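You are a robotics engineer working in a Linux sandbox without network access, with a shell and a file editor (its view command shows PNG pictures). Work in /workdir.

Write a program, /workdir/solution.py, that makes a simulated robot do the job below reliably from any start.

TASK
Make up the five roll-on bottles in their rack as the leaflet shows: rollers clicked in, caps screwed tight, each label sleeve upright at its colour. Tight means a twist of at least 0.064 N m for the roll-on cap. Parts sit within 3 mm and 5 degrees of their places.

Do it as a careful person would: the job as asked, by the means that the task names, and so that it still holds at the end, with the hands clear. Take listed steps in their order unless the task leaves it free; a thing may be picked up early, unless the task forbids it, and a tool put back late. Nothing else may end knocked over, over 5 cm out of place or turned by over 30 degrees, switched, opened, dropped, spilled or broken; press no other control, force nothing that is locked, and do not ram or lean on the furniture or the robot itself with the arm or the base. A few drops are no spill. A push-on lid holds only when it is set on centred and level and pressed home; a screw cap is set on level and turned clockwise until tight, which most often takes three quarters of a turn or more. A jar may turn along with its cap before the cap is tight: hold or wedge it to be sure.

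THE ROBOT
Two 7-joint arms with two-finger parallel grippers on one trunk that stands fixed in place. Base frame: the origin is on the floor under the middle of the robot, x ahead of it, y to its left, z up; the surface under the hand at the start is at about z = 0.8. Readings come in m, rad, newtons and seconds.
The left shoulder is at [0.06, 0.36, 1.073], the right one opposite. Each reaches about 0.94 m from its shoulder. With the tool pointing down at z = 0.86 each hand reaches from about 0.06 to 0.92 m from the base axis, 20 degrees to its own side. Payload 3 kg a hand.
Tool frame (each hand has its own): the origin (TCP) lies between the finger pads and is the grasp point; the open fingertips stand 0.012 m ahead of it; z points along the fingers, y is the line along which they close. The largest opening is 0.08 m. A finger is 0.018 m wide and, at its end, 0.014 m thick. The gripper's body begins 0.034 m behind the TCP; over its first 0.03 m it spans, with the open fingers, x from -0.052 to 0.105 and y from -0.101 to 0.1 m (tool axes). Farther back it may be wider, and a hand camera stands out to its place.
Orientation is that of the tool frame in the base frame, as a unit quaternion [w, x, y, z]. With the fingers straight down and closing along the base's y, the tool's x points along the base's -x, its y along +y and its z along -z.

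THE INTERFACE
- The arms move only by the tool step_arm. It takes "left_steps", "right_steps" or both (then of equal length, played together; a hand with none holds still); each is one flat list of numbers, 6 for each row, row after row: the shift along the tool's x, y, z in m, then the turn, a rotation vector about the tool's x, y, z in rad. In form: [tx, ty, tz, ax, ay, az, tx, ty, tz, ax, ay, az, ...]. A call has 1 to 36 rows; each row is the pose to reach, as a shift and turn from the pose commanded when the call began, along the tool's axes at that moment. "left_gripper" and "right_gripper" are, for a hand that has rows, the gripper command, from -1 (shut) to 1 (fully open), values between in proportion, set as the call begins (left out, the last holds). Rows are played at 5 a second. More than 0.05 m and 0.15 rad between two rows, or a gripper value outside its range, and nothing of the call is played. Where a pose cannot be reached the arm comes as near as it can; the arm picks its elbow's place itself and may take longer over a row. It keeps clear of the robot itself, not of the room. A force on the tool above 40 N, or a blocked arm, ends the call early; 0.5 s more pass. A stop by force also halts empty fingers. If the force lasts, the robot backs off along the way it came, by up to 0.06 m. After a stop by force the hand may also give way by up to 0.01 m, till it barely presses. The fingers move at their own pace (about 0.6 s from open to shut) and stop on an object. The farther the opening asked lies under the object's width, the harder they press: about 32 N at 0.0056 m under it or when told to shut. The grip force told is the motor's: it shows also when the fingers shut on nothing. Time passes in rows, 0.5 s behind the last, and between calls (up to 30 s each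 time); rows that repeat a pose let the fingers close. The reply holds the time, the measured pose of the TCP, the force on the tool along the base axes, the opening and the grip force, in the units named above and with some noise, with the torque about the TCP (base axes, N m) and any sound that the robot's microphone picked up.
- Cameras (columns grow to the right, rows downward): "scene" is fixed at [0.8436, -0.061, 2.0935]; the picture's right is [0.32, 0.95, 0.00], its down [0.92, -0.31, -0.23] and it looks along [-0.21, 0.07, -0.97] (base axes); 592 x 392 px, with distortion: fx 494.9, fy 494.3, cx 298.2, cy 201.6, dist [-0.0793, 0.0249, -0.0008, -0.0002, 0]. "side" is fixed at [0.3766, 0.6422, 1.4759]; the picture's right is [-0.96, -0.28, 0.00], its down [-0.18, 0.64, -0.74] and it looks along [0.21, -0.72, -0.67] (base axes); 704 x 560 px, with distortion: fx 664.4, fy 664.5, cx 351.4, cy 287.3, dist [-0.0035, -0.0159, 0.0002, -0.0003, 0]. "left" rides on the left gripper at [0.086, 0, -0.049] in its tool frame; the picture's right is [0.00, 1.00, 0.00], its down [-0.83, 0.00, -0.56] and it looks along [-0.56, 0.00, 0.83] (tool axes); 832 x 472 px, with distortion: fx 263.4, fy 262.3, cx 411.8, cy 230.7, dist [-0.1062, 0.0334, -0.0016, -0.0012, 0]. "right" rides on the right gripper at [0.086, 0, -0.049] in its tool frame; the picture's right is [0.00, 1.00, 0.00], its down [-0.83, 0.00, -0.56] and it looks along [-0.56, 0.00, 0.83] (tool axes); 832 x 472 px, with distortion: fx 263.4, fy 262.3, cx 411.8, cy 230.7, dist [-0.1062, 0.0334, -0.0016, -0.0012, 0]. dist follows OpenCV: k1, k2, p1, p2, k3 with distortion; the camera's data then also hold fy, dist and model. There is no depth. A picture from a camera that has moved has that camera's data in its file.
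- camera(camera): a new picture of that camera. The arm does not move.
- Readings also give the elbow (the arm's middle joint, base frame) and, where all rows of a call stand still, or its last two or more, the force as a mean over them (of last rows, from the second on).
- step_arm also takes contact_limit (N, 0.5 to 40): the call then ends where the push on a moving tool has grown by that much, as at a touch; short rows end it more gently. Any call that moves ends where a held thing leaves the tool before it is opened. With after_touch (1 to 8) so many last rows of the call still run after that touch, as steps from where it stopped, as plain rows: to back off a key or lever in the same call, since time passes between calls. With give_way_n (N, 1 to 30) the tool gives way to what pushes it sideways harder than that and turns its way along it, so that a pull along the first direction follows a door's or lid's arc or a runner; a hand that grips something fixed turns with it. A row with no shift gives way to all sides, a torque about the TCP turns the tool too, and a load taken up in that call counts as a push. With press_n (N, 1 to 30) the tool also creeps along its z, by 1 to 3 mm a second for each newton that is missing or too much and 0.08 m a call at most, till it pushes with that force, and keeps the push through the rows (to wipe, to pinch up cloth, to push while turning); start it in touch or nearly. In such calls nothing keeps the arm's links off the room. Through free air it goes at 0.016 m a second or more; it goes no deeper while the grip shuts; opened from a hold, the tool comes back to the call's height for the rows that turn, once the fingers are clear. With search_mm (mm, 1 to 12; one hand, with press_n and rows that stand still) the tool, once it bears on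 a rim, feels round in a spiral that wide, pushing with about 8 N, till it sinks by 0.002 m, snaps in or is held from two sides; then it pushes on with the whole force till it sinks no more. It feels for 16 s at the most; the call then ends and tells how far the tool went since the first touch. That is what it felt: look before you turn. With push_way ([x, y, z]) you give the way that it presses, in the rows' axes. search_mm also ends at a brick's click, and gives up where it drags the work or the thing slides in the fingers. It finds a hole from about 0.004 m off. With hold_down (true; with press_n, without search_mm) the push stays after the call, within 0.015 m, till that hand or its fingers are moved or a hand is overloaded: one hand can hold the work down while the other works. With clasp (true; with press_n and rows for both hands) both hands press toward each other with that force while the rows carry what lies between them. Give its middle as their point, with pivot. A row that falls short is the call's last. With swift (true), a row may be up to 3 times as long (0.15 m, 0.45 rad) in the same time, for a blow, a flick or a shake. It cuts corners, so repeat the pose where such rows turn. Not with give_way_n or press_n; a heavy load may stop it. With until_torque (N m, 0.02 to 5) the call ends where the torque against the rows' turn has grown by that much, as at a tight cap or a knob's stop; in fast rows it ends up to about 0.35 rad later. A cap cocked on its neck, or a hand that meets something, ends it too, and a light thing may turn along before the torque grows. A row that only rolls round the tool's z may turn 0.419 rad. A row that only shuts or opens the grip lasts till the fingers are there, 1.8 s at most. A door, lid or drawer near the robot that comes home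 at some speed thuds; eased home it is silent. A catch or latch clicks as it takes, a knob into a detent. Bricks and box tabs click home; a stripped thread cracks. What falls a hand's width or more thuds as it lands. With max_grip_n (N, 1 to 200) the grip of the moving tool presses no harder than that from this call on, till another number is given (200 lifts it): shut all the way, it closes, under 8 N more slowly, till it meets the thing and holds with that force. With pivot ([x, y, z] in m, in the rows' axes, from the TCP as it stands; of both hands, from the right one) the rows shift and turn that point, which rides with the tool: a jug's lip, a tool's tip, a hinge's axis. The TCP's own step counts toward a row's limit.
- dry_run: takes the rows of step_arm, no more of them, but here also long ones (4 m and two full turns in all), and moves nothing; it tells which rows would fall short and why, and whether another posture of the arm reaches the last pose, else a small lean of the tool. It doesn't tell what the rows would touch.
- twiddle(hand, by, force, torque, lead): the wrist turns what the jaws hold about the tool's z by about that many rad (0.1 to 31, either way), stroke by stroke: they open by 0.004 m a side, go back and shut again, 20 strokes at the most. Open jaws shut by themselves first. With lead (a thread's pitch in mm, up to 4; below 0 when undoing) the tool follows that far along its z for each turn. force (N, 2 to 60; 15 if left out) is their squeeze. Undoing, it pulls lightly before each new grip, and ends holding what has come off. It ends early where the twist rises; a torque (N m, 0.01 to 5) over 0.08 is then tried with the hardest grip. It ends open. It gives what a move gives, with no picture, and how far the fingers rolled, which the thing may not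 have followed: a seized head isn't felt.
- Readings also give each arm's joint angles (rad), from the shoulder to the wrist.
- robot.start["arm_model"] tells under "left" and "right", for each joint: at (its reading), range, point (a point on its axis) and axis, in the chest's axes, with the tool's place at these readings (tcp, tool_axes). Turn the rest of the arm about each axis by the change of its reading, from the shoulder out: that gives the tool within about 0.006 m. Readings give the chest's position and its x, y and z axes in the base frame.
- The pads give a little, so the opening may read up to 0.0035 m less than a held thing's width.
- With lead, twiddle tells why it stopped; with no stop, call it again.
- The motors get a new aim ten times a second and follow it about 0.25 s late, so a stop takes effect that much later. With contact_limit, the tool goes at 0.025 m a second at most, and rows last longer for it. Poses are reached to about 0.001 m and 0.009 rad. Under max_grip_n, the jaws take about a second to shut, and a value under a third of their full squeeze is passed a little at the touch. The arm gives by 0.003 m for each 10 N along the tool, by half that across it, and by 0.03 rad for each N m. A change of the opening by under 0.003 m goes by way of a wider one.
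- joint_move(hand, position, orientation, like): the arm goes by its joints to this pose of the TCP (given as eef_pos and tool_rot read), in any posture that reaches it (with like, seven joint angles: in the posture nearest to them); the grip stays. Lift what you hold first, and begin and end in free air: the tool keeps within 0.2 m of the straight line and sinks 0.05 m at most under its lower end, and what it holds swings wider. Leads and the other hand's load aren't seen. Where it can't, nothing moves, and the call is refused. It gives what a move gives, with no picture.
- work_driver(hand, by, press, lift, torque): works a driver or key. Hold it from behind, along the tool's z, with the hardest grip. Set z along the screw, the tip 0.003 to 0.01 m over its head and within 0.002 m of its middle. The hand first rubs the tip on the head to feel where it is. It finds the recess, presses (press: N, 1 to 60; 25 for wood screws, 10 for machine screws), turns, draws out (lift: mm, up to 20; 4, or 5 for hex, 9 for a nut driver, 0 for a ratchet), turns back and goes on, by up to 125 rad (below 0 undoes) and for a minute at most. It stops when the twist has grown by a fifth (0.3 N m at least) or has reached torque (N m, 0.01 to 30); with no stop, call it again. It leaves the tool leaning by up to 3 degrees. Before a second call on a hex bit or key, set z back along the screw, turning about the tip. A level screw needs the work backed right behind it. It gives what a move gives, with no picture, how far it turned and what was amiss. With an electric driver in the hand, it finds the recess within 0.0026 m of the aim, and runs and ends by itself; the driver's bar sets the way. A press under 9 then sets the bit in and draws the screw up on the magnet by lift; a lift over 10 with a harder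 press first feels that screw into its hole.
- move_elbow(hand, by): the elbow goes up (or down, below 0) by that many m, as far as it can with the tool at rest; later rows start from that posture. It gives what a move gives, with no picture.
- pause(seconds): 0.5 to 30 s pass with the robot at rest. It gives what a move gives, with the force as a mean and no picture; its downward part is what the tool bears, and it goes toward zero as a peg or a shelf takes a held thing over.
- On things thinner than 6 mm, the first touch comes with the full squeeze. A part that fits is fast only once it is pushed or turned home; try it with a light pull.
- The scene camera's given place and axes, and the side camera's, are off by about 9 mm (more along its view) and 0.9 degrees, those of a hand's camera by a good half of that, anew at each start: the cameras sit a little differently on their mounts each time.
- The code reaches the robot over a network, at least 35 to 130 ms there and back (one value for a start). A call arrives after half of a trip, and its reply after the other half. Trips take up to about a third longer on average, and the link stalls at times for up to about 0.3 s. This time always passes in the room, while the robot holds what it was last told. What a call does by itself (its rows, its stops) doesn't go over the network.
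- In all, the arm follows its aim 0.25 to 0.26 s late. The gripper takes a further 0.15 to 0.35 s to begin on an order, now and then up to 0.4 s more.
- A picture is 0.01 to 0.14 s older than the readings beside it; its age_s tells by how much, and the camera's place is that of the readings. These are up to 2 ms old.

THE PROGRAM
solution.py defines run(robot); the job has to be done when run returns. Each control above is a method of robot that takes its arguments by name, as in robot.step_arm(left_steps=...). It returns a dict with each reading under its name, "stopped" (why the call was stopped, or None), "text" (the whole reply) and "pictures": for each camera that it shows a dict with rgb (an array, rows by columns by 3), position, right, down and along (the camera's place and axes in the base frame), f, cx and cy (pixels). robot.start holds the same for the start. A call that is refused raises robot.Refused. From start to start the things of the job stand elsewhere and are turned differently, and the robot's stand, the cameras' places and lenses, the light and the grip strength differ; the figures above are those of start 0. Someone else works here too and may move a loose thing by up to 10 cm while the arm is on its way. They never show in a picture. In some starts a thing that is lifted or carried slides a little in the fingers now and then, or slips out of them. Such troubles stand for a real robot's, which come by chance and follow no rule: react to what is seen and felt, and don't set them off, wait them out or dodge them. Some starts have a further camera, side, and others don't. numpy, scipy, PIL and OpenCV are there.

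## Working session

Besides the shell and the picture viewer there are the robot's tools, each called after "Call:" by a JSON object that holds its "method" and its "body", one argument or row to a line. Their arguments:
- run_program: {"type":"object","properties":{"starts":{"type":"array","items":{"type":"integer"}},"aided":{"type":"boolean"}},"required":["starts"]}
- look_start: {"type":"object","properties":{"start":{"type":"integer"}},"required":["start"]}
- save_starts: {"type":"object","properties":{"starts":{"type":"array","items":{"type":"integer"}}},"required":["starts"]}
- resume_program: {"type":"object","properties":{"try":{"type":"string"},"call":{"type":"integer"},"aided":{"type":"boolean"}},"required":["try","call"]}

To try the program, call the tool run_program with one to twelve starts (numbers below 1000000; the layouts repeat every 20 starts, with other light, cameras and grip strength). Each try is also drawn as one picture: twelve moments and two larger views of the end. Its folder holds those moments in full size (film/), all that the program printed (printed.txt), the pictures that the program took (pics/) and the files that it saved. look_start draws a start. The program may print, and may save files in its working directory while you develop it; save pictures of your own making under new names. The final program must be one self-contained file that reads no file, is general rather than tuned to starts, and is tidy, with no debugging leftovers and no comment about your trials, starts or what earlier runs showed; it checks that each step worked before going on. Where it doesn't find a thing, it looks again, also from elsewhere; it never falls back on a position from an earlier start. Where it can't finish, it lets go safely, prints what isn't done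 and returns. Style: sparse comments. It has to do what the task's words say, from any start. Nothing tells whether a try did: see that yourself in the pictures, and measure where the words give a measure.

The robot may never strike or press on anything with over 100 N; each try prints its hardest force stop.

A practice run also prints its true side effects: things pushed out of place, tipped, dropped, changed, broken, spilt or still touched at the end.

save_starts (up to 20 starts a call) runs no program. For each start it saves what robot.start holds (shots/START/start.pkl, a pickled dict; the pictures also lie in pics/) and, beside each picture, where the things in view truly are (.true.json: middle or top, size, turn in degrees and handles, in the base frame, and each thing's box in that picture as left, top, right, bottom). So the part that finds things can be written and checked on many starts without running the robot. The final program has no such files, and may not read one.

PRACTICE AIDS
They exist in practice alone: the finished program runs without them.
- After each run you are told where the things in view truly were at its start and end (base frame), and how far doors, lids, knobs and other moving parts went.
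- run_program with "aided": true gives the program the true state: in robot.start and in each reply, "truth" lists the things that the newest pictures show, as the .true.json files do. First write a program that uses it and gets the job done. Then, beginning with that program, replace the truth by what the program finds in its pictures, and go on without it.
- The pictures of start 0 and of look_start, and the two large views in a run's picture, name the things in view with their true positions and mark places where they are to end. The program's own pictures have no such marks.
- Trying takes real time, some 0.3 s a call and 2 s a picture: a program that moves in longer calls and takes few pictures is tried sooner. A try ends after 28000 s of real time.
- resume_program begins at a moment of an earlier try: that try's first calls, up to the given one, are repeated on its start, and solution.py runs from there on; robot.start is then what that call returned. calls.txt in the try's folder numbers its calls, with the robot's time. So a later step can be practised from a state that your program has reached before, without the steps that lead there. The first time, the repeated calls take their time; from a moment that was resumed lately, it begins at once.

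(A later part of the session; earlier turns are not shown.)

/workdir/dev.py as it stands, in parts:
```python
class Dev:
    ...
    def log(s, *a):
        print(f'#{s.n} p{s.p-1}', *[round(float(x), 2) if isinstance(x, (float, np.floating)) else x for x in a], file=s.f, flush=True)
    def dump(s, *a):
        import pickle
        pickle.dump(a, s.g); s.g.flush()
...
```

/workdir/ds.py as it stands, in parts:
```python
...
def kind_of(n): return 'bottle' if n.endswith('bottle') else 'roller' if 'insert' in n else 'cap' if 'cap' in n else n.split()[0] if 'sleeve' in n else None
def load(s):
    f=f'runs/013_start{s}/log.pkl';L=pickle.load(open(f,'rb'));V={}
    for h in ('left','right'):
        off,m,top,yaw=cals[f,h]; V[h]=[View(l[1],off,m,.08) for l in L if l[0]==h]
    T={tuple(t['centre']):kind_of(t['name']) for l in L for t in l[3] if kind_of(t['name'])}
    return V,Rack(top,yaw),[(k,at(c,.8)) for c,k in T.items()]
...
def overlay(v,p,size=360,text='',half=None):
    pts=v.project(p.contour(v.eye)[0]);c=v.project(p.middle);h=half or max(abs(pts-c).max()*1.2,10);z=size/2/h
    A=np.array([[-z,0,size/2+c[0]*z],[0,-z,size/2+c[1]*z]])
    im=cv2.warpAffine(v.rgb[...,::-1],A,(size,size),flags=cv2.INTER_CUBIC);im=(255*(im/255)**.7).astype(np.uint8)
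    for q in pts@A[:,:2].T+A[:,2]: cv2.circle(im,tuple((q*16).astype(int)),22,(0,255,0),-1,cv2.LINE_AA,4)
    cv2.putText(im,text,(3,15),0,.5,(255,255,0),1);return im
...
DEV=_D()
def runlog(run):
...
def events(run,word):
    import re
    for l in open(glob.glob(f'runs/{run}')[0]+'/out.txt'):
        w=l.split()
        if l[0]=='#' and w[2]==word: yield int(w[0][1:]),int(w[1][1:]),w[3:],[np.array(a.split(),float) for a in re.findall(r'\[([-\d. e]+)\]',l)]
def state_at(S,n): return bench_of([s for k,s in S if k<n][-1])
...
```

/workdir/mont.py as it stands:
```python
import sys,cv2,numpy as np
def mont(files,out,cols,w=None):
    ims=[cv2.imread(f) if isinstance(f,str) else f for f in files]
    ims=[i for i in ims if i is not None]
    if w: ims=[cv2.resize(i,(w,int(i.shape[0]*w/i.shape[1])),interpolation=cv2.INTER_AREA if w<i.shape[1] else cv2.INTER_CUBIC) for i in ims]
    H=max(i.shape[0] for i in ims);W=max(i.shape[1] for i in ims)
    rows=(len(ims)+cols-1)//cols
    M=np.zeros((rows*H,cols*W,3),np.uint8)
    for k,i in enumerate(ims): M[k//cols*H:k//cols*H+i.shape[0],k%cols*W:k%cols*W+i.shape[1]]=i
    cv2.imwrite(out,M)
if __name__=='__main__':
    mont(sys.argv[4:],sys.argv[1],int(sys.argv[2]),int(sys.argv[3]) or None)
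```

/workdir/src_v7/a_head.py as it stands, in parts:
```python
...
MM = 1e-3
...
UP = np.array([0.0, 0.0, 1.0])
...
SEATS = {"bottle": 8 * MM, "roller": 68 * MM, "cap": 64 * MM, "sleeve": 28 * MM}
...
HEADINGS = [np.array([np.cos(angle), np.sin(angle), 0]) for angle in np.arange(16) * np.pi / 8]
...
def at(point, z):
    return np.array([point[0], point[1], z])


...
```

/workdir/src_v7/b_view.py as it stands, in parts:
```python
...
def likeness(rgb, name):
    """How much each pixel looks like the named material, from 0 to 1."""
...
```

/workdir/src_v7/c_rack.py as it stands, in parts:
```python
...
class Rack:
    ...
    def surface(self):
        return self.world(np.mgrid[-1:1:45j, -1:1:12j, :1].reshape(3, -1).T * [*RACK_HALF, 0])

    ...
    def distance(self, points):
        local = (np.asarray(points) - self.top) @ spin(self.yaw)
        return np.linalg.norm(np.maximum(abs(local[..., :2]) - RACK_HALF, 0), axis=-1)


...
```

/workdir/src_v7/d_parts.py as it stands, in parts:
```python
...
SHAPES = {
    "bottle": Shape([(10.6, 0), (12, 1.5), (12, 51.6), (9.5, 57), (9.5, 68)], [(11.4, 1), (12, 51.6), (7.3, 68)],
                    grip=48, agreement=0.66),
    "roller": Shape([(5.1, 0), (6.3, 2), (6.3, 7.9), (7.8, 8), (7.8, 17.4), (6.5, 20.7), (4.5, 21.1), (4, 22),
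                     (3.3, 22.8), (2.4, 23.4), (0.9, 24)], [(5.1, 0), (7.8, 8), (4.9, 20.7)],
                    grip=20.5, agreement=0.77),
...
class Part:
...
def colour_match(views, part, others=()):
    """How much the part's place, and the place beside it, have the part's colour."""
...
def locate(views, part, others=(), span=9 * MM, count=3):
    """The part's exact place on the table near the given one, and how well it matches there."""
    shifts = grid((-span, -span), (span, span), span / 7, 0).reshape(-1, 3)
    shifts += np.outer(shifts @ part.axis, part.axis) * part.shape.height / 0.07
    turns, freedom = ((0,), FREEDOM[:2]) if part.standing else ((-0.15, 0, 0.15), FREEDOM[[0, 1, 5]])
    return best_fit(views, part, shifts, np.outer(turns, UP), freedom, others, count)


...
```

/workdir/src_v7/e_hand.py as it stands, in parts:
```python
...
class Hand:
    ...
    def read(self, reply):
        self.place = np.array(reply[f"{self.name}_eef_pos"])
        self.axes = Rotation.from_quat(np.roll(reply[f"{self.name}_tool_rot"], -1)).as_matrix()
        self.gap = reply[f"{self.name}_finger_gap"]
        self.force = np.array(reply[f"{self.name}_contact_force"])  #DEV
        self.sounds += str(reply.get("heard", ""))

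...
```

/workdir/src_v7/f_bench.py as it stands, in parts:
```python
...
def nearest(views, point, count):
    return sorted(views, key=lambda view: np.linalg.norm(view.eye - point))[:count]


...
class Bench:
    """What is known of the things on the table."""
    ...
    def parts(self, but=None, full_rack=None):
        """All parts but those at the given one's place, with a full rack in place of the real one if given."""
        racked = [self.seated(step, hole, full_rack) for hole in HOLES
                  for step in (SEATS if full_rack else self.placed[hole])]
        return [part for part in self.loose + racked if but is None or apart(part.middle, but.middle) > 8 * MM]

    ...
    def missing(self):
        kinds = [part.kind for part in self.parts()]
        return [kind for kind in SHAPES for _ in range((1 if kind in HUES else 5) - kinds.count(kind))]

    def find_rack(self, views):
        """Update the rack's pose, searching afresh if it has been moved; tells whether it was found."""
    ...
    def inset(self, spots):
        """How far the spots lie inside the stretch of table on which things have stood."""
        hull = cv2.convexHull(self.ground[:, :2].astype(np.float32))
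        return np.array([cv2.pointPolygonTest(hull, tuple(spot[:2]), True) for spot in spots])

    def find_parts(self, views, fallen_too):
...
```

Call:
{"method": "run_program", "body": {
  "starts": [120,121,122,123,125,126,129,135],
  "aided": true
}}

```text
start 120: the program ran to its end; ended at 1034 s after 644 calls; force stops 0; side effects: none; picture: runs/035_start120/film.png
truly, at the start (base frame, m): bottle rack middle [0.71, 0.001, 0.814], turned -95.0 degrees; roll-on bottle middle [0.606, 0.111, 0.834], turned 7.0 degrees; purple label sleeve middle [0.614, -0.076, 0.813], turned -91.0 degrees; roll-on bottle middle [0.572, 0.317, 0.834], turned -3.0 degrees; green label sleeve middle [0.546, 0.143, 0.813], turned 60.0 degrees; roll-on bottle middle [0.697, 0.177, 0.834], turned -48.0 degrees; yellow label sleeve middle [0.618, -0.152, 0.813], turned -88.0 degrees; roll-on bottle middle [0.626, 0.267, 0.834], turned -54.0 degrees; pink label sleeve middle [0.618, -0.014, 0.813], turned -83.0 degrees; roll-on bottle middle [0.694, 0.32, 0.834], turned 174.0 degrees; blue label sleeve middle [0.625, 0.058, 0.813], turned -81.0 degrees; roller insert middle [0.521, 0.013, 0.812], turned -92.0 degrees; roll-on cap middle [0.545, -0.134, 0.816], turned -62.0 degrees; roller insert middle [0.671, 0.233, 0.812], turned -124.0 degrees; roll-on cap middle [0.514, -0.233, 0.816], turned 37.0 degrees; roller insert middle [0.652, 0.174, 0.812], turned -43.0 degrees
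truly, at the end (base frame, m): bottle rack middle [0.712, 0.002, 0.814], turned -95.0 degrees; roll-on bottle middle [0.715, -0.048, 0.842], turned 28.0 degrees; purple label sleeve middle [0.664, 0.007, 0.813], turned -80.0 degrees; roll-on bottle middle [0.71, -0.098, 0.842], turned -21.0 degrees; green label sleeve middle [0.546, 0.143, 0.813], turned 60.0 degrees; roll-on bottle middle [0.729, 0.101, 0.842], turned -63.0 degrees; yellow label sleeve middle [0.685, -0.048, 0.841], turned -88.0 degrees; roll-on bottle middle [0.629, 0.117, 0.812], turned -93.0 degrees; pink label sleeve middle [0.715, -0.048, 0.841], turned -29.0 degrees; roll-on bottle middle [0.695, 0.313, 0.834], turned 174.0 degrees; blue label sleeve middle [0.621, 0.074, 0.813], turned -77.0 degrees; roller insert middle [0.641, 0.037, 0.808], turned -77.0 degrees; roll-on cap middle [0.545, -0.134, 0.816], turned -62.0 degrees; roller insert middle [0.671, 0.233, 0.812], turned -124.0 degrees; roll-on cap middle [0.577, -0.142, 0.812], turned 7.0 degrees; roller insert middle [0.655, 0.175, 0.812], turned -43.0 degrees

start 121: the program ran to its end; ended at 990 s after 658 calls; force stops 0; side effects: none; picture: runs/035_start121/film.png
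truly, at the start (base frame, m): bottle rack middle [0.722, 0.103, 0.814], turned -93.0 degrees; roll-on bottle middle [0.565, 0.326, 0.834], turned 81.0 degrees; purple label sleeve middle [0.616, 0.046, 0.813], turned 71.0 degrees; roll-on bottle middle [0.552, 0.405, 0.834], turned 63.0 degrees; green label sleeve middle [0.59, 0.27, 0.813], turned 176.0 degrees; roll-on bottle middle [0.623, 0.346, 0.834], turned -91.0 degrees; yellow label sleeve middle [0.624, -0.013, 0.813], turned -107.0 degrees; roll-on bottle middle [0.683, 0.273, 0.834], turned -56.0 degrees; pink label sleeve middle [0.62, 0.126, 0.813], turned -7.0 degrees; roll-on bottle middle [0.713, 0.391, 0.834], turned -126.0 degrees; blue label sleeve middle [0.641, 0.198, 0.813], turned 129.0 degrees; roller insert middle [0.56, 0.45, 0.812], turned -98.0 degrees; roll-on cap middle [0.547, -0.05, 0.816], turned 79.0 degrees; roller insert middle [0.565, -0.091, 0.812], turned 70.0 degrees; roll-on cap middle [0.643, -0.306, 0.816], turned 115.0 degrees; roller insert middle [0.68, -0.06, 0.812], turned 76.0 degrees
truly, at the end (base frame, m): bottle rack middle [0.723, 0.103, 0.814], turned -93.0 degrees; roll-on bottle middle [0.726, 0.003, 0.842], turned 64.0 degrees; purple label sleeve middle [0.618, 0.048, 0.813], turned 74.0 degrees; roll-on bottle middle [0.614, 0.298, 0.834], turned 63.0 degrees; green label sleeve middle [0.59, 0.27, 0.813], turned 176.0 degrees; roll-on bottle middle [0.693, 0.394, 0.812], turned -102.0 degrees; yellow label sleeve middle [0.624, -0.015, 0.813], turned -110.0 degrees; roll-on bottle middle [0.737, 0.202, 0.842], turned -98.0 degrees; pink label sleeve middle [0.634, 0.116, 0.813], turned -7.0 degrees; roll-on bottle middle [0.734, 0.153, 0.842],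 turned -137.0 degrees; blue label sleeve middle [0.726, 0.003, 0.841], turned 131.0 degrees; roller insert middle [0.803, 0.42, 0.808], turned -140.0 degrees; roll-on cap middle [0.589, 0.005, 0.812], turned 27.0 degrees; roller insert middle [0.647, -0.018, 0.812], turned 82.0 degrees; roll-on cap middle [0.623, 0.021, 0.812], turned 80.0 degrees; roller insert middle [0.639, 0.056, 0.808], turned 34.0 degrees

start 122: the program ran to its end; ended at 1142 s after 705 calls; force stops 0; side effects: none; picture: runs/035_start122/film.png
truly, at the start (base frame, m): bottle rack middle [0.733, -0.029, 0.814], turned -88.0 degrees; roll-on bottle middle [0.55, 0.226, 0.834], turned -136.0 degrees; purple label sleeve middle [0.62, -0.062, 0.813], turned 156.0 degrees; roll-on bottle middle [0.582, 0.28, 0.834], turned 26.0 degrees; green label sleeve middle [0.617, 0.11, 0.813], turned -89.0 degrees; roll-on bottle middle [0.607, 0.228, 0.834], turned 55.0 degrees; yellow label sleeve middle [0.554, -0.155, 0.813], turned 18.0 degrees; roll-on bottle middle [0.72, 0.163, 0.834], turned -82.0 degrees; pink label sleeve middle [0.635, -0.004, 0.813], turned -77.0 degrees; roll-on bottle middle [0.681, 0.213, 0.834], turned 109.0 degrees; blue label sleeve middle [0.642, 0.048, 0.813], turned -85.0 degrees; roller insert middle [0.67, -0.078, 0.812], turned 145.0 degrees; roll-on cap middle [0.535, -0.229, 0.816], turned -104.0 degrees; roller insert middle [0.57, 0.164, 0.812], turned -98.0 degrees; roll-on cap middle [0.578, -0.262, 0.816], turned 91.0 degrees; roller insert middle [0.706, 0.26, 0.812], turned 163.0 degrees
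truly, at the end (base frame, m): bottle rack middle [0.733, -0.027, 0.814], turned -88.0 degrees; roll-on bottle middle [0.587, 0.053, 0.812], turned -8.0 degrees; purple label sleeve middle [0.624, -0.051, 0.813], turned 156.0 degrees; roll-on bottle middle [0.643, 0.129, 0.834], turned 26.0 degrees; green label sleeve middle [0.739, 0.024, 0.841], turned -133.0 degrees; roll-on bottle middle [0.738, 0.073, 0.842], turned 51.0 degrees; yellow label sleeve middle [0.604, -0.121, 0.813], turned 17.0 degrees; roll-on bottle middle [0.739, 0.024, 0.842], turned -118.0 degrees; pink label sleeve middle [0.635, -0.004, 0.813], turned -77.0 degrees; roll-on bottle middle [0.744, -0.127, 0.842], turned 81.0 degrees; blue label sleeve middle [0.634, -0.08, 0.813], turned -54.0 degrees; roller insert middle [0.647, -0.027, 0.808], turned -151.0 degrees; roll-on cap middle [0.585, -0.2, 0.812], turned -60.0 degrees; roller insert middle [0.528, 0.14, 0.808], turned -59.0 degrees; roll-on cap middle [0.673, -0.24, 0.812], turned 102.0 degrees; roller insert middle [0.707, 0.028, 0.836], turned 145.0 degrees

start 123: the program ran to its end; ended at 987 s after 618 calls; force stops 0; side effects: none; picture: runs/035_start123/film.png
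truly, at the start (base frame, m): bottle rack middle [0.788, 0.086, 0.814], turned -88.0 degrees; roll-on bottle middle [0.598, 0.259, 0.834], turned -90.0 degrees; purple label sleeve middle [0.663, 0.035, 0.813], turned -85.0 degrees; roll-on bottle middle [0.657, 0.331, 0.834], turned 135.0 degrees; green label sleeve middle [0.703, 0.222, 0.813], turned -111.0 degrees; roll-on bottle middle [0.738, 0.339, 0.834], turned 154.0 degrees; yellow label sleeve middle [0.717, -0.021, 0.813], turned 95.0 degrees; roll-on bottle middle [0.703, 0.28, 0.834], turned -88.0 degrees; pink label sleeve middle [0.691, 0.084, 0.813], turned -105.0 degrees; roll-on bottle middle [0.791, 0.342, 0.834], turned 125.0 degrees; blue label sleeve middle [0.707, 0.166, 0.813], turned 134.0 degrees; roller insert middle [0.652, 0.146, 0.812], turned -130.0 degrees; roll-on cap middle [0.576, -0.067, 0.816], turned -122.0 degrees; roller insert middle [0.696, -0.069, 0.812], turned -27.0 degrees; roll-on cap middle [0.709, -0.29, 0.816], turned -40.0 degrees; roller insert middle [0.653, -0.211, 0.812], turned -155.0 degrees
truly, at the end (base frame, m): bottle rack middle [0.771, 0.159, 0.814], turned -89.0 degrees; roll-on bottle middle [0.628, 0.242, 0.834], turned -90.0 degrees; purple label sleeve middle [0.664, 0.033, 0.813], turned -87.0 degrees; roll-on bottle middle [0.777, 0.26, 0.842], turned 72.0 degrees; green label sleeve middle [0.703, 0.222, 0.813], turned -111.0 degrees; roll-on bottle middle [0.781, 0.109, 0.842], turned 140.0 degrees; yellow label sleeve middle [0.709, 0.022, 0.813], turned 95.0 degrees; roll-on bottle middle [0.757, 0.195, 0.862], turned -88.0 degrees; pink label sleeve middle [0.781, 0.109, 0.841], turned -111.0 degrees; roll-on bottle middle [0.778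, 0.209, 0.842], turned 125.0 degrees; blue label sleeve middle [0.717, 0.164, 0.813], turned 134.0 degrees; roller insert middle [0.653, 0.146, 0.812], turned -130.0 degrees; roll-on cap middle [0.659, 0.07, 0.812], turned 130.0 degrees; roller insert middle [0.679, -0.05, 0.808], turned 43.0 degrees; roll-on cap middle [0.713, -0.271, 0.812], turned -10.0 degrees; roller insert middle [0.658, -0.166, 0.808], turned 177.0 degrees
Setback: the views of the rack do not agree.

start 125: the program ran to its end; ended at 1082 s after 696 calls; force stops 0; side effects: rollon roller0 on the floor; picture: runs/035_start125/film.png
truly, at the start (base frame, m): bottle rack middle [0.721, -0.028, 0.814], turned -92.0 degrees; roll-on bottle middle [0.593, 0.142, 0.834], turned 129.0 degrees; purple label sleeve middle [0.626, -0.058, 0.813], turned -85.0 degrees; roll-on bottle middle [0.563, 0.328, 0.834], turned 69.0 degrees; green label sleeve middle [0.655, 0.142, 0.813], turned 6.0 degrees; roll-on bottle middle [0.635, 0.273, 0.834], turned 142.0 degrees; yellow label sleeve middle [0.65, -0.122, 0.813], turned 173.0 degrees; roll-on bottle middle [0.703, 0.187, 0.834], turned 59.0 degrees; pink label sleeve middle [0.64, 0.004, 0.813], turned -77.0 degrees; roll-on bottle middle [0.749, 0.179, 0.834], turned -2.0 degrees; blue label sleeve middle [0.619, 0.066, 0.813], turned -119.0 degrees; roller insert middle [0.682, 0.347, 0.812], turned -99.0 degrees; roll-on cap middle [0.637, -0.262, 0.816], turned -105.0 degrees; roller insert middle [0.593, -0.163, 0.812], turned 173.0 degrees; roll-on cap middle [0.645, -0.32, 0.816], turned -180.0 degrees; roller insert middle [0.583, 0.213, 0.812], turned 37.0 degrees
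truly, at the end (base frame, m): bottle rack middle [0.722, -0.028, 0.814], turned -93.0 degrees; roll-on bottle middle [0.726, -0.128, 0.842], turned 123.0 degrees; purple label sleeve middle [0.637, -0.099, 0.815], turned 56.0 degrees; roll-on bottle middle [0.669, 0.047, 0.834], turned 68.0 degrees; green label sleeve middle [0.655, 0.142, 0.813], turned 6.0 degrees; roll-on bottle middle [0.733, 0.022, 0.842], turned 167.0 degrees; yellow label sleeve middle [0.73, -0.028, 0.841], turned -136.0 degrees; roll-on bottle middle [0.73, -0.029, 0.842], turned 38.0 degrees; pink label sleeve middle [0.637, 0.006, 0.813], turned -74.0 degrees; roll-on bottle middle [0.667, -0.001, 0.812], turned 156.0 degrees; blue label sleeve middle [0.621, 0.059, 0.813], turned -119.0 degrees; roller insert middle [0.688, 0.211, 0.008], turned -171.0 degrees; roll-on cap middle [0.595, -0.077, 0.816], turned -95.0 degrees; roller insert middle [0.676, -0.088, 0.808], turned 161.0 degrees; roll-on cap middle [0.717, -0.512, 0.812], turned -74.0 degrees; roller insert middle [0.602, 0.208, 0.808], turned 75.0 degrees

start 126: the program ran to its end; ended at 926 s after 585 calls; force stops 0; side effects: none; picture: runs/035_start126/film.png
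truly, at the start (base frame, m): bottle rack middle [0.714, 0.124, 0.814], turned -93.0 degrees; roll-on bottle middle [0.61, 0.424, 0.834], turned -84.0 degrees; purple label sleeve middle [0.631, 0.077, 0.813], turned -94.0 degrees; roll-on bottle middle [0.654, 0.471, 0.834], turned 42.0 degrees; green label sleeve middle [0.681, 0.291, 0.813], turned -84.0 degrees; roll-on bottle middle [0.58, 0.355, 0.834], turned 176.0 degrees; yellow label sleeve middle [0.637, -0.022, 0.813], turned -78.0 degrees; roll-on bottle middle [0.726, 0.323, 0.834], turned -92.0 degrees; pink label sleeve middle [0.617, 0.132, 0.813], turned -92.0 degrees; roll-on bottle middle [0.662, 0.34, 0.834], turned -40.0 degrees; blue label sleeve middle [0.639, 0.211, 0.813], turned -105.0 degrees; roller insert middle [0.513, 0.219, 0.812], turned 79.0 degrees; roll-on cap middle [0.54, 0.011, 0.816], turned 18.0 degrees; roller insert middle [0.685, 0.411, 0.812], turned 159.0 degrees; roll-on cap middle [0.566, -0.179, 0.816], turned 109.0 degrees; roller insert middle [0.576, 0.292, 0.812], turned 76.0 degrees
truly, at the end (base frame, m): bottle rack middle [0.714, 0.125, 0.814], turned -93.0 degrees; roll-on bottle middle [0.717, 0.026, 0.842], turned -89.0 degrees; purple label sleeve middle [0.728, 0.225, 0.841], turned -32.0 degrees; roll-on bottle middle [0.637, 0.162, 0.812], turned -10.0 degrees; green label sleeve middle [0.683, 0.282, 0.813], turned -81.0 degrees; roll-on bottle middle [0.725, 0.175, 0.842], turned -143.0 degrees; yellow label sleeve middle [0.637, -0.022, 0.813], turned -78.0 degrees; roll-on bottle middle [0.728, 0.225, 0.842], turned -102.0 degrees; pink label sleeve middle [0.607, 0.137, 0.813], turned -80.0 degrees; roll-on bottle middle [0.665, 0.326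, 0.834], turned -40.0 degrees; blue label sleeve middle [0.643, 0.213, 0.813], turned -116.0 degrees; roller insert middle [0.616, 0.205, 0.808], turned 116.0 degrees; roll-on cap middle [0.656, 0.125, 0.816], turned 17.0 degrees; roller insert middle [0.685, 0.411, 0.812], turned 159.0 degrees; roll-on cap middle [0.565, -0.181, 0.816], turned 108.0 degrees; roller insert middle [0.641, 0.214, 0.812], turned 72.0 degrees

start 129: the program ran to its end; ended at 1146 s after 681 calls; force stops 0; side effects: rollon bottle3 on the floor; picture: runs/035_start129/film.png
truly, at the start (base frame, m): bottle rack middle [0.778, 0.1, 0.814], turned -90.0 degrees; roll-on bottle middle [0.587, 0.343, 0.834], turned -123.0 degrees; purple label sleeve middle [0.708, 0.032, 0.813], turned -108.0 degrees; roll-on bottle middle [0.696, 0.415, 0.834], turned 138.0 degrees; green label sleeve middle [0.686, 0.261, 0.813], turned 48.0 degrees; roll-on bottle middle [0.68, 0.319, 0.834], turned -100.0 degrees; yellow label sleeve middle [0.691, -0.054, 0.813], turned -74.0 degrees; roll-on bottle middle [0.747, 0.273, 0.834], turned -84.0 degrees; pink label sleeve middle [0.67, 0.111, 0.813], turned 57.0 degrees; roll-on bottle middle [0.762, 0.363, 0.834], turned -74.0 degrees; blue label sleeve middle [0.697, 0.192, 0.813], turned -95.0 degrees; roller insert middle [0.65, 0.36, 0.812], turned -11.0 degrees; roll-on cap middle [0.625, -0.041, 0.816], turned -25.0 degrees; roller insert middle [0.744, 0.311, 0.812], turned 105.0 degrees; roll-on cap middle [0.634, -0.176, 0.816], turned -69.0 degrees; roller insert middle [0.615, 0.24, 0.812], turned 19.0 degrees
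truly, at the end (base frame, m): bottle rack middle [0.756, 0.111, 0.814], turned -90.0 degrees; roll-on bottle middle [0.764, 0.112, 0.842], turned -145.0 degrees; purple label sleeve middle [0.764, 0.212, 0.841], turned -141.0 degrees; roll-on bottle middle [0.764, 0.212, 0.842], turned 116.0 degrees; green label sleeve middle [0.655, 0.289, 0.813], turned 43.0 degrees; roll-on bottle middle [0.66, 0.262, 0.812], turned -62.0 degrees; yellow label sleeve middle [0.692, -0.054, 0.813], turned -74.0 degrees; roll-on bottle middle [0.331, 0.782, 0.012], turned -109.0 degrees; pink label sleeve middle [0.67, 0.112, 0.813], turned 57.0 degrees; roll-on bottle middle [0.764, 0.061, 0.842], turned -140.0 degrees; blue label sleeve middle [0.686, 0.183, 0.813], turned -99.0 degrees; roller insert middle [0.742, 0.195, 0.84], turned -11.0 degrees; roll-on cap middle [0.669, 0.061, 0.816], turned -25.0 degrees; roller insert middle [0.633, 0.287, 0.812], turned -134.0 degrees; roll-on cap middle [0.67, -0.118, 0.816], turned -69.0 degrees; roller insert middle [0.685, 0.184, 0.808], turned -65.0 degrees

start 135: the program ran to its end; ended at 958 s after 592 calls; force stops 0; side effects: none; picture: runs/035_start135/film.png
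truly, at the start (base frame, m): bottle rack middle [0.728, 0.041, 0.814], turned 94.0 degrees; roll-on bottle middle [0.523, 0.168, 0.834], turned -144.0 degrees; purple label sleeve middle [0.636, -0.054, 0.813], turned -98.0 degrees; roll-on bottle middle [0.559, 0.32, 0.834], turned 160.0 degrees; green label sleeve middle [0.628, 0.213, 0.813], turned -18.0 degrees; roll-on bottle middle [0.705, 0.273, 0.834], turned 115.0 degrees; yellow label sleeve middle [0.651, -0.13, 0.813], turned -88.0 degrees; roll-on bottle middle [0.632, 0.149, 0.834], turned -177.0 degrees; pink label sleeve middle [0.624, 0.024, 0.813], turned -105.0 degrees; roll-on bottle middle [0.544, 0.226, 0.834], turned 155.0 degrees; blue label sleeve middle [0.647, 0.084, 0.813], turned 67.0 degrees; roller insert middle [0.592, -0.109, 0.812], turned 13.0 degrees; roll-on cap middle [0.558, -0.214, 0.816], turned 75.0 degrees; roller insert middle [0.603, -0.194, 0.812], turned 100.0 degrees; roll-on cap middle [0.631, -0.343, 0.816], turned 145.0 degrees; roller insert middle [0.511, 0.066, 0.812], turned 129.0 degrees
truly, at the end (base frame, m): bottle rack middle [0.727, 0.043, 0.814], turned 94.0 degrees; roll-on bottle middle [0.608, 0.157, 0.812], turned -100.0 degrees; purple label sleeve middle [0.636, -0.057, 0.813], turned -98.0 degrees; roll-on bottle middle [0.726, -0.057, 0.842], turned 133.0 degrees; green label sleeve middle [0.628, 0.213, 0.813], turned -18.0 degrees; roll-on bottle middle [0.719, 0.042, 0.842], turned 99.0 degrees; yellow label sleeve middle [0.669, -0.038, 0.813], turned -87.0 degrees; roll-on bottle middle [0.716, 0.092, 0.842], turned 141.0 degrees; pink label sleeve middle [0.59, 0.011, 0.813], turned 90.0 degrees; roll-on bottle middle [0.648,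 -0.016, 0.812], turned -77.0 degrees; blue label sleeve middle [0.649, 0.1, 0.813], turned 77.0 degrees; roller insert middle [0.613, -0.111, 0.808], turned 143.0 degrees; roll-on cap middle [0.574, -0.114, 0.816], turned 118.0 degrees; roller insert middle [0.59, -0.192, 0.808], turned 137.0 degrees; roll-on cap middle [0.644, -0.228, 0.812], turned 174.0 degrees; roller insert middle [0.649, 0.098, 0.809], turned -176.0 degrees
```

```bash
cd /workdir && cat > t_label.py <<'EOF'
exec(open('ds.py').read())
import sys
DEV.quiet=True
out={}
for d in sorted(glob.glob('runs/035_*')):
    run=d[5:];P,S=runlog(run);E=list(events(run,'SURVEYED'));prev=[]
    for step in SEATS:
        U=[(n,p) for n,p,w,a in E if w[0]==step]
        V=[v for n,p in U for v in P[p-7:p+1]]
        b=state_at(S,U[0][0]);b.find_rack(V);T=pickle.load(open(f'{d}/truth_{step}.pkl','rb'));L=[]
        for t in T:
            k=kind_of(t['name']);c=np.array(t['centre'])
            if not k or c[2]<.7 or any(p.kind==k and np.linalg.norm(p.middle-c)<4*MM for p in b.parts()): continue
            old=[l for l in prev if l[0].kind==k and np.linalg.norm(l[2]-c)<1.5*MM]
            if old: L.append((*old[0][:4],False));continue
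            axes=[UP] if t['tilt']<30 else [-UP] if t['tilt']>150 else HEADINGS
            f=[locate(nearest(V,c,5),Part(k,c-a*SHAPES[k].height/2,a),b.parts(),3*MM,1) for a in axes]
            p,m=max(f,key=lambda x:x[1]);L.append((p,m,c,t['tilt'],True))
            print(run,step,k,(c*1e3).round(),'tilt',t['tilt'],'m %.2f'%m,'err %.1f'%(np.linalg.norm(p.middle-c)*1e3),'rack %.0f'%(b.rack.distance(p.surface()).min()*1e3),flush=True)
        prev=L;out[run,step]=(U,[(vars(l[0]),*l[1:]) for l in L])
        for v in V: v.maps={}
pickle.dump(out,open('tmp/labels.pkl','wb'))
EOF
timeout 570 python - < t_label.py > tmp/label.txt; grep -c "tilt 0 " tmp/label.txt; grep -v "81[236]\.\] tilt 0 \|834\.\] tilt 0 " tmp/label.txt | cut -c10-
```

```text
40
120 bottle bottle [629. 117. 812.] tilt 90 m 1.00 err 1.0 rack 25
120 roller roller [640.  37. 808.] tilt 90 m 0.95 err 0.6 rack 28
120 cap cap [ 577. -142.  812.] tilt 90 m 0.97 err 0.7 rack 80
120 sleeve yellow [685. -48. 841.] tilt 0 m 1.12 err 0.3 rack 0
121 bottle bottle [680. 334. 812.] tilt 90 m 1.02 err 0.7 rack 85
121 roller bottle [693. 394. 812.] tilt 90 m 1.13 err 0.5 rack 145
121 roller roller [803. 420. 808.] tilt 90 m 1.04 err 1.9 rack 186
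121 roller roller [639.  56. 808.] tilt 90 m 1.05 err 0.7 rack 38
121 cap cap [589.   5. 812.] tilt 90 m 0.96 err 1.3 rack 78
121 cap cap [623.  20. 812.] tilt 90 m 1.00 err 1.1 rack 45
122 bottle bottle [587.  53. 812.] tilt 90 m 1.08 err 0.4 rack 93
122 roller roller [647. -27. 808.] tilt 90 m 0.93 err 0.2 rack 44
122 roller roller [528. 140. 808.] tilt 90 m 1.06 err 0.4 rack 162
122 roller roller [704.  23. 837.] tilt 127 m 0.82 err 0.2 rack 0
122 cap cap [ 585. -200.  812.] tilt 90 m 1.01 err 0.5 rack 109
122 cap cap [ 673. -240.  812.] tilt 90 m 0.97 err 0.6 rack 70
122 cap roller [707.  28. 836.] tilt 90 m 1.11 err 0.3 rack 0
122 sleeve blue [634. -80. 813.] tilt 180 m 0.90 err 0.4 rack 54
123 bottle bottle [756. 195. 862.] tilt 0 m 1.02 err 0.8 rack 0
123 roller roller [679. -50. 808.] tilt 90 m 0.96 err 0.1 rack 91
123 roller roller [ 658. -166.  808.] tilt 90 m 0.96 err 0.9 rack 198
123 cap cap [662.  66. 812.] tilt 90 m 0.85 err 1.1 rack 59
123 cap cap [ 713. -271.  812.] tilt 90 m 1.09 err 0.5 rack 284
123 sleeve cap [659.  70. 812.] tilt 90 m 1.03 err 0.7 rack 62
125 bottle bottle [665.  -1. 812.] tilt 90 m 0.78 err 2.0 rack 5
125 roller roller [677. -88. 808.] tilt 90 m 1.07 err 0.7 rack 1
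125 roller roller [602. 208. 808.] tilt 90 m 0.95 err 0.5 rack 129
125 cap cap [595. -77. 816.] tilt 180 m 1.05 err 0.4 rack 81
125 cap cap [ 717. -512.  812.] tilt 90 m 0.96 err 0.2 rack 338
125 sleeve purple [637. -99. 815.] tilt 90 m 1.05 err 0.5 rack 32
125 sleeve bottle [667.  -1. 812.] tilt 90 m 0.77 err 1.7 rack 5
126 bottle bottle [637. 162. 812.] tilt 90 m 0.77 err 3.5 rack 35
126 roller roller [616. 205. 808.] tilt 90 m 0.98 err 0.8 rack 58
129 bottle bottle [660. 262. 812.] tilt 90 m 0.92 err 0.6 rack 39
129 roller roller [741. 196. 840.] tilt 0 m 1.06 err 0.6 rack 0
129 roller roller [685. 188. 808.] tilt 84 m 0.72 err 2.4 rack 27
129 sleeve roller [685. 184. 808.] tilt 90 m 0.70 err 3.5 rack 29
135 bottle bottle [608. 157. 812.] tilt 90 m 0.95 err 0.9 rack 44
135 bottle bottle [699.  20. 862.] tilt 0 m 1.12 err 0.5 rack 0
135 roller roller [598. -99. 808.] tilt 90 m 1.06 err 0.4 rack 96
135 roller roller [ 590. -192.  808.] tilt 90 m 0.98 err 0.5 rack 140
135 roller roller [649.  98. 809.] tilt 121 m 0.94 err 3.9 rack 34
135 cap bottle [648. -16. 812.] tilt 90 m 1.00 err 0.4 rack 17
135 cap roller [ 613. -111.  808.] tilt 90 m 1.05 err 0.3 rack 82
135 cap cap [ 574. -114.  816.] tilt 180 m 1.07 err 0.6 rack 121
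135 cap cap [ 644. -228.  812.] tilt 90 m 1.01 err 0.6 rack 134
```

```bash
cd /workdir && cat > t_drop.py <<'EOF'
exec(open('ds.py').read())
import sys,copy
cv2.setNumThreads(1)
DEV.quiet=True
LAB=pickle.load(open('tmp/labels.pkl','rb'))
def cases(starts,easy=False):
    for s in starts:
        run=f'035_start{s}';P,S=runlog(run)
        n0,p0=[(n,p) for n,p,w,a in events(run,'leaflet')][0]
        first=P[p0-15:p0-12]+P[p0-7:p0-4]
        fp=[Part(w[0],a[0]*MM) for n,p,w,a in events(run,'found') if n==n0 and float(w[-1])>float(w[-2])]
        for step in SEATS:
            U,L=LAB[run,step];L=[(Part(**l[0]),*l[1:]) for l in L]
            for j,(n,p) in enumerate(U):
                V=P[p-7:p+1];b0=state_at(S,n);b0.find_rack(V)
                for t in L:
                    if not t[4] or (t[0].standing and t[0].foot[2]<.81)!=easy: continue
                    b=copy.copy(b0);b.loose=b0.loose+[l[0] for l in L if l is not t];b.first=(first,fp)
                    extra=Counter(b.missing())-Counter([t[0].kind])
                    b.missing=lambda b=b,extra=extra: list((Counter(Bench.missing(b))-extra).elements())
                    yield s,step,j,b,V,t
                for v in V: v.maps={}
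if len(sys.argv)>1:
    for s,step,j,b,V,t in cases(sys.argv[1:]):
        t0=time.process_time();known=list(b.loose);b.find_parts(V,True)
        new=[p for p in b.loose if not any(q.kind==p.kind and np.linalg.norm(q.middle-p.middle)<8*MM for q in known)]
        ok=[p for p in new if p.kind==t[0].kind and np.linalg.norm(p.middle-t[2])<6*MM]
        print(s,t[0].kind,(t[2]*1e3).round(),j,'OK' if ok else 'MISS',*[('FALSE',p.kind,(p.middle*1e3).round(),bool(p.standing)) for p in new if p not in ok],'%.0fs'%(time.process_time()-t0),flush=True)
EOF
cat > t_drop.sh <<'EOF'
export OMP_NUM_THREADS=1 OPENBLAS_NUM_THREADS=1
python - 120 121 122 123 < t_drop.py > tmp/d1.txt 2>&1 &
python - 125 126 129 135 < t_drop.py > tmp/d2.txt 2>&1 &
wait
cat tmp/d1.txt tmp/d2.txt > tmp/d.txt; grep -c OK tmp/d.txt; grep -v "OK [0-9]*s$" tmp/d.txt | sort | cut -c1-150; awk '{s+=$NF} END {print s/NR}' tmp/d.txt
EOF
bash t_drop.sh
```

```text
Still running in the background as job /tmp/bash_jobs.1000/50d5c8ba6699 (pid 16143).
```

```bash
cd /workdir; wc -l tmp/d1.txt tmp/d2.txt; cat tmp/d1.txt tmp/d2.txt | grep -v "OK [0-9]*s$" | sort; cat tmp/d1.txt tmp/d2.txt | awk '{s+=$NF} END {print s/NR}'
```

```text
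  72 tmp/d1.txt
  47 tmp/d2.txt
 119 total
121 cap [589.   5. 812.] 1 MISS 25s
121 cap [623.  20. 812.] 1 MISS 25s
122 bottle [587.  53. 812.] 0 MISS 18s
122 bottle [587.  53. 812.] 1 MISS ('FALSE', 'bottle', array([ 487., -589.,  834.]), True) 11s
122 bottle [587.  53. 812.] 2 MISS 16s
122 roller [528. 140. 808.] 1 OK ('FALSE', 'roller', array([787., 110., 808.]), False) 31s
122 roller [647. -27. 808.] 1 OK ('FALSE', 'roller', array([787., 110., 808.]), False) 31s
122 roller [704.  23. 837.] 1 MISS ('FALSE', 'roller', array([787., 110., 808.]), False) 30s
125 bottle [665.  -1. 812.] 0 MISS ('FALSE', 'bottle', array([ 474., -201.,  812.]), False) 12s
125 bottle [665.  -1. 812.] 1 MISS 26s
125 bottle [665.  -1. 812.] 2 MISS 26s
125 bottle [667.  -1. 812.] 0 MISS ('FALSE', 'bottle', array([ 475., -205.,  812.]), False) 11s
125 bottle [667.  -1. 812.] 1 MISS 24s
125 bottle [667.  -1. 812.] 2 MISS 22s
125 cap [ 717. -512.  812.] 0 MISS 25s
125 cap [ 717. -512.  812.] 1 MISS ('FALSE', 'cap', array([383., 277., 812.]), False) 25s
125 cap [ 717. -512.  812.] 2 MISS 46s
126 bottle [637. 162. 812.] 0 MISS ('FALSE', 'bottle', array([610., 190., 812.]), False) 44s
126 bottle [637. 162. 812.] 1 MISS 17s
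126 bottle [637. 162. 812.] 2 MISS 17s
129 bottle [660. 262. 812.] 1 MISS ('FALSE', 'bottle', array([ 504., -517.,  834.]), True) 23s
129 roller [685. 184. 808.] 0 MISS ('FALSE', 'roller', array([848., 334., 808.]), False) 49s
129 roller [685. 184. 808.] 1 MISS ('FALSE', 'roller', array([904., 340., 812.]), True) 30s
129 roller [685. 184. 808.] 2 MISS 31s
129 roller [685. 188. 808.] 0 MISS 49s
129 roller [685. 188. 808.] 1 MISS 31s
129 roller [685. 188. 808.] 2 MISS 32s
19.2605
```

```bash
cd /workdir && cat > tmp/q3.py <<'EOF'
import sys;sys.argv=sys.argv[:1]
exec(open('t_drop.py').read())
ims=[]
W={(122,587),(125,665),(126,637),(129,685),(125,717),(121,589)}
for s,step,j,b,V,t in cases([121,122,125,126,129]):
    if (s,round(t[2][0]*1e3)) in W and step!='sleeve':
        p=t[0];ims+=[overlay(v,p,200,f'{s} {j}',half=55) for v in nearest(V,p.foot,2)]
        print(s,p.kind,j,np.round(colour_match(V,p),2),np.round(colour_match(V,p,b.parts()),2),'m %.2f'%locate(nearest(V,p.foot,4),p,b.parts(),3*MM,1)[1],len(b.clutter),'clut %.1f'%(cKDTree(b.clutter).query(at(p.middle,b.table))[0]*1e3),b.inset([p.middle]))
mont(ims,'tmp/w.png',6,200)
EOF
python - < tmp/q3.py
```

```text
121 cap 0 [0.98 0.58] [0.98 0.54] m 0.95 1288 clut 20.0 [0.05]
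121 cap 1 [0.95 0.67] [0.95 0.65] m 0.84 1288 clut 20.0 [0.05]
121 cap 2 [0.95 0.65] [0.95 0.63] m 0.93 1288 clut 20.0 [0.05]
122 bottle 0 [0.65 0.41] [0.65 0.41] m 1.06 1552 clut 18.0 [0.07]
122 bottle 1 [0.5  0.21] [0.5  0.21] m 0.99 1552 clut 18.0 [0.07]
122 bottle 2 [0.59 0.27] [0.59 0.27] m 1.00 1552 clut 18.0 [0.07]
125 bottle 0 [0.73 0.61] [0.76 0.55] m 0.76 1176 clut 93.2 [0.1]
125 bottle 1 [0.67 0.56] [0.75 0.67] m 0.96 1176 clut 93.2 [0.1]
125 bottle 2 [0.67 0.62] [0.75 0.69] m 0.85 1176 clut 93.2 [0.1]
125 cap 0 [0.76 0.07] [0.76 0.07] m 0.97 1176 clut 438.5 [-0.19]
125 cap 1 [0.82 0.01] [0.82 0.01] m 1.04 1176 clut 438.5 [-0.19]
125 cap 2 [0.81 0.04] [0.81 0.04] m 1.01 1176 clut 438.5 [-0.19]
126 bottle 0 [0.66 0.49] [0.68 0.53] m 0.64 1732 clut 59.9 [0.13]
126 bottle 1 [0.43 0.36] [0.49 0.45] m 0.70 1732 clut 59.9 [0.13]
126 bottle 2 [0.58 0.42] [0.61 0.48] m 0.72 1732 clut 59.9 [0.13]
129 roller 0 [0.25 0.12] [0.   0.02] m 0.12 1680 clut 61.1 [0.09]
129 roller 1 [0.19 0.14] [0.   0.05] m 0.39 1680 clut 61.1 [0.09]
129 roller 2 [0.19 0.12] [0.   0.05] m 0.00 1680 clut 61.1 [0.09]
```

View /workdir/tmp/w.png

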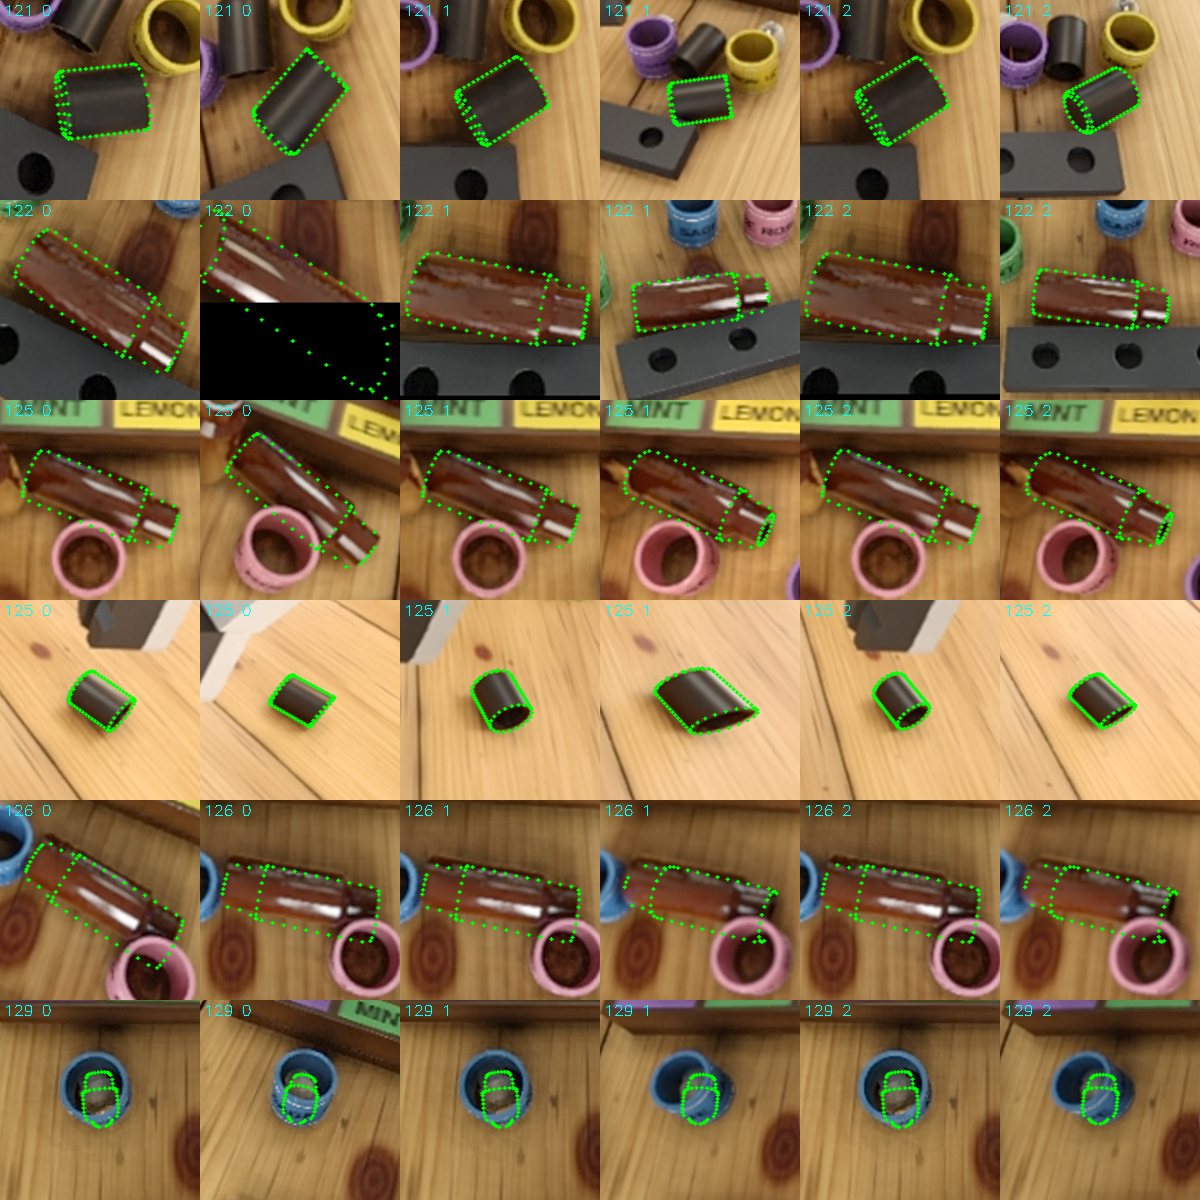

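```bash
cd /workdir && cat > tmp/q3.py <<'EOF'
import sys;sys.argv=sys.argv[:1]
exec(open('t_drop.py').read())
ims=[]
W={(122,587),(125,665),(126,637),(121,589)}
for s,step,j,b,V,t in cases([121,122,125,126]):
    if (s,round(t[2][0]*1e3)) in W and step!='sleeve':
        p=t[0]
        for v in nearest(V,p.foot,2):
            r=nearest(b.first[0],v.eye,1)[0]
            if np.linalg.norm(r.eye-v.eye)<3*MM:
                print(s,j,(r.eye-v.eye)*1e3)
                a,c=[np.log(cv2.GaussianBlur(x.rgb.astype(np.float32),(0,0),1.2)+10) for x in (v,r)]
                g=lambda m: cv2.rotate(cv2.cvtColor((np.clip(m,0,1)*255).astype(np.uint8),cv2.COLOR_GRAY2BGR),cv2.ROTATE_180)
                ims+=[up(v),g(likeness(v.rgb,p.kind)),g(abs(a-c).max(2)/.5)];break
mont(ims,'tmp/w.png',3,560)
EOF
python - < tmp/q3.py
```

```text
122 2 [ 0.31  0.87 -1.15]
```

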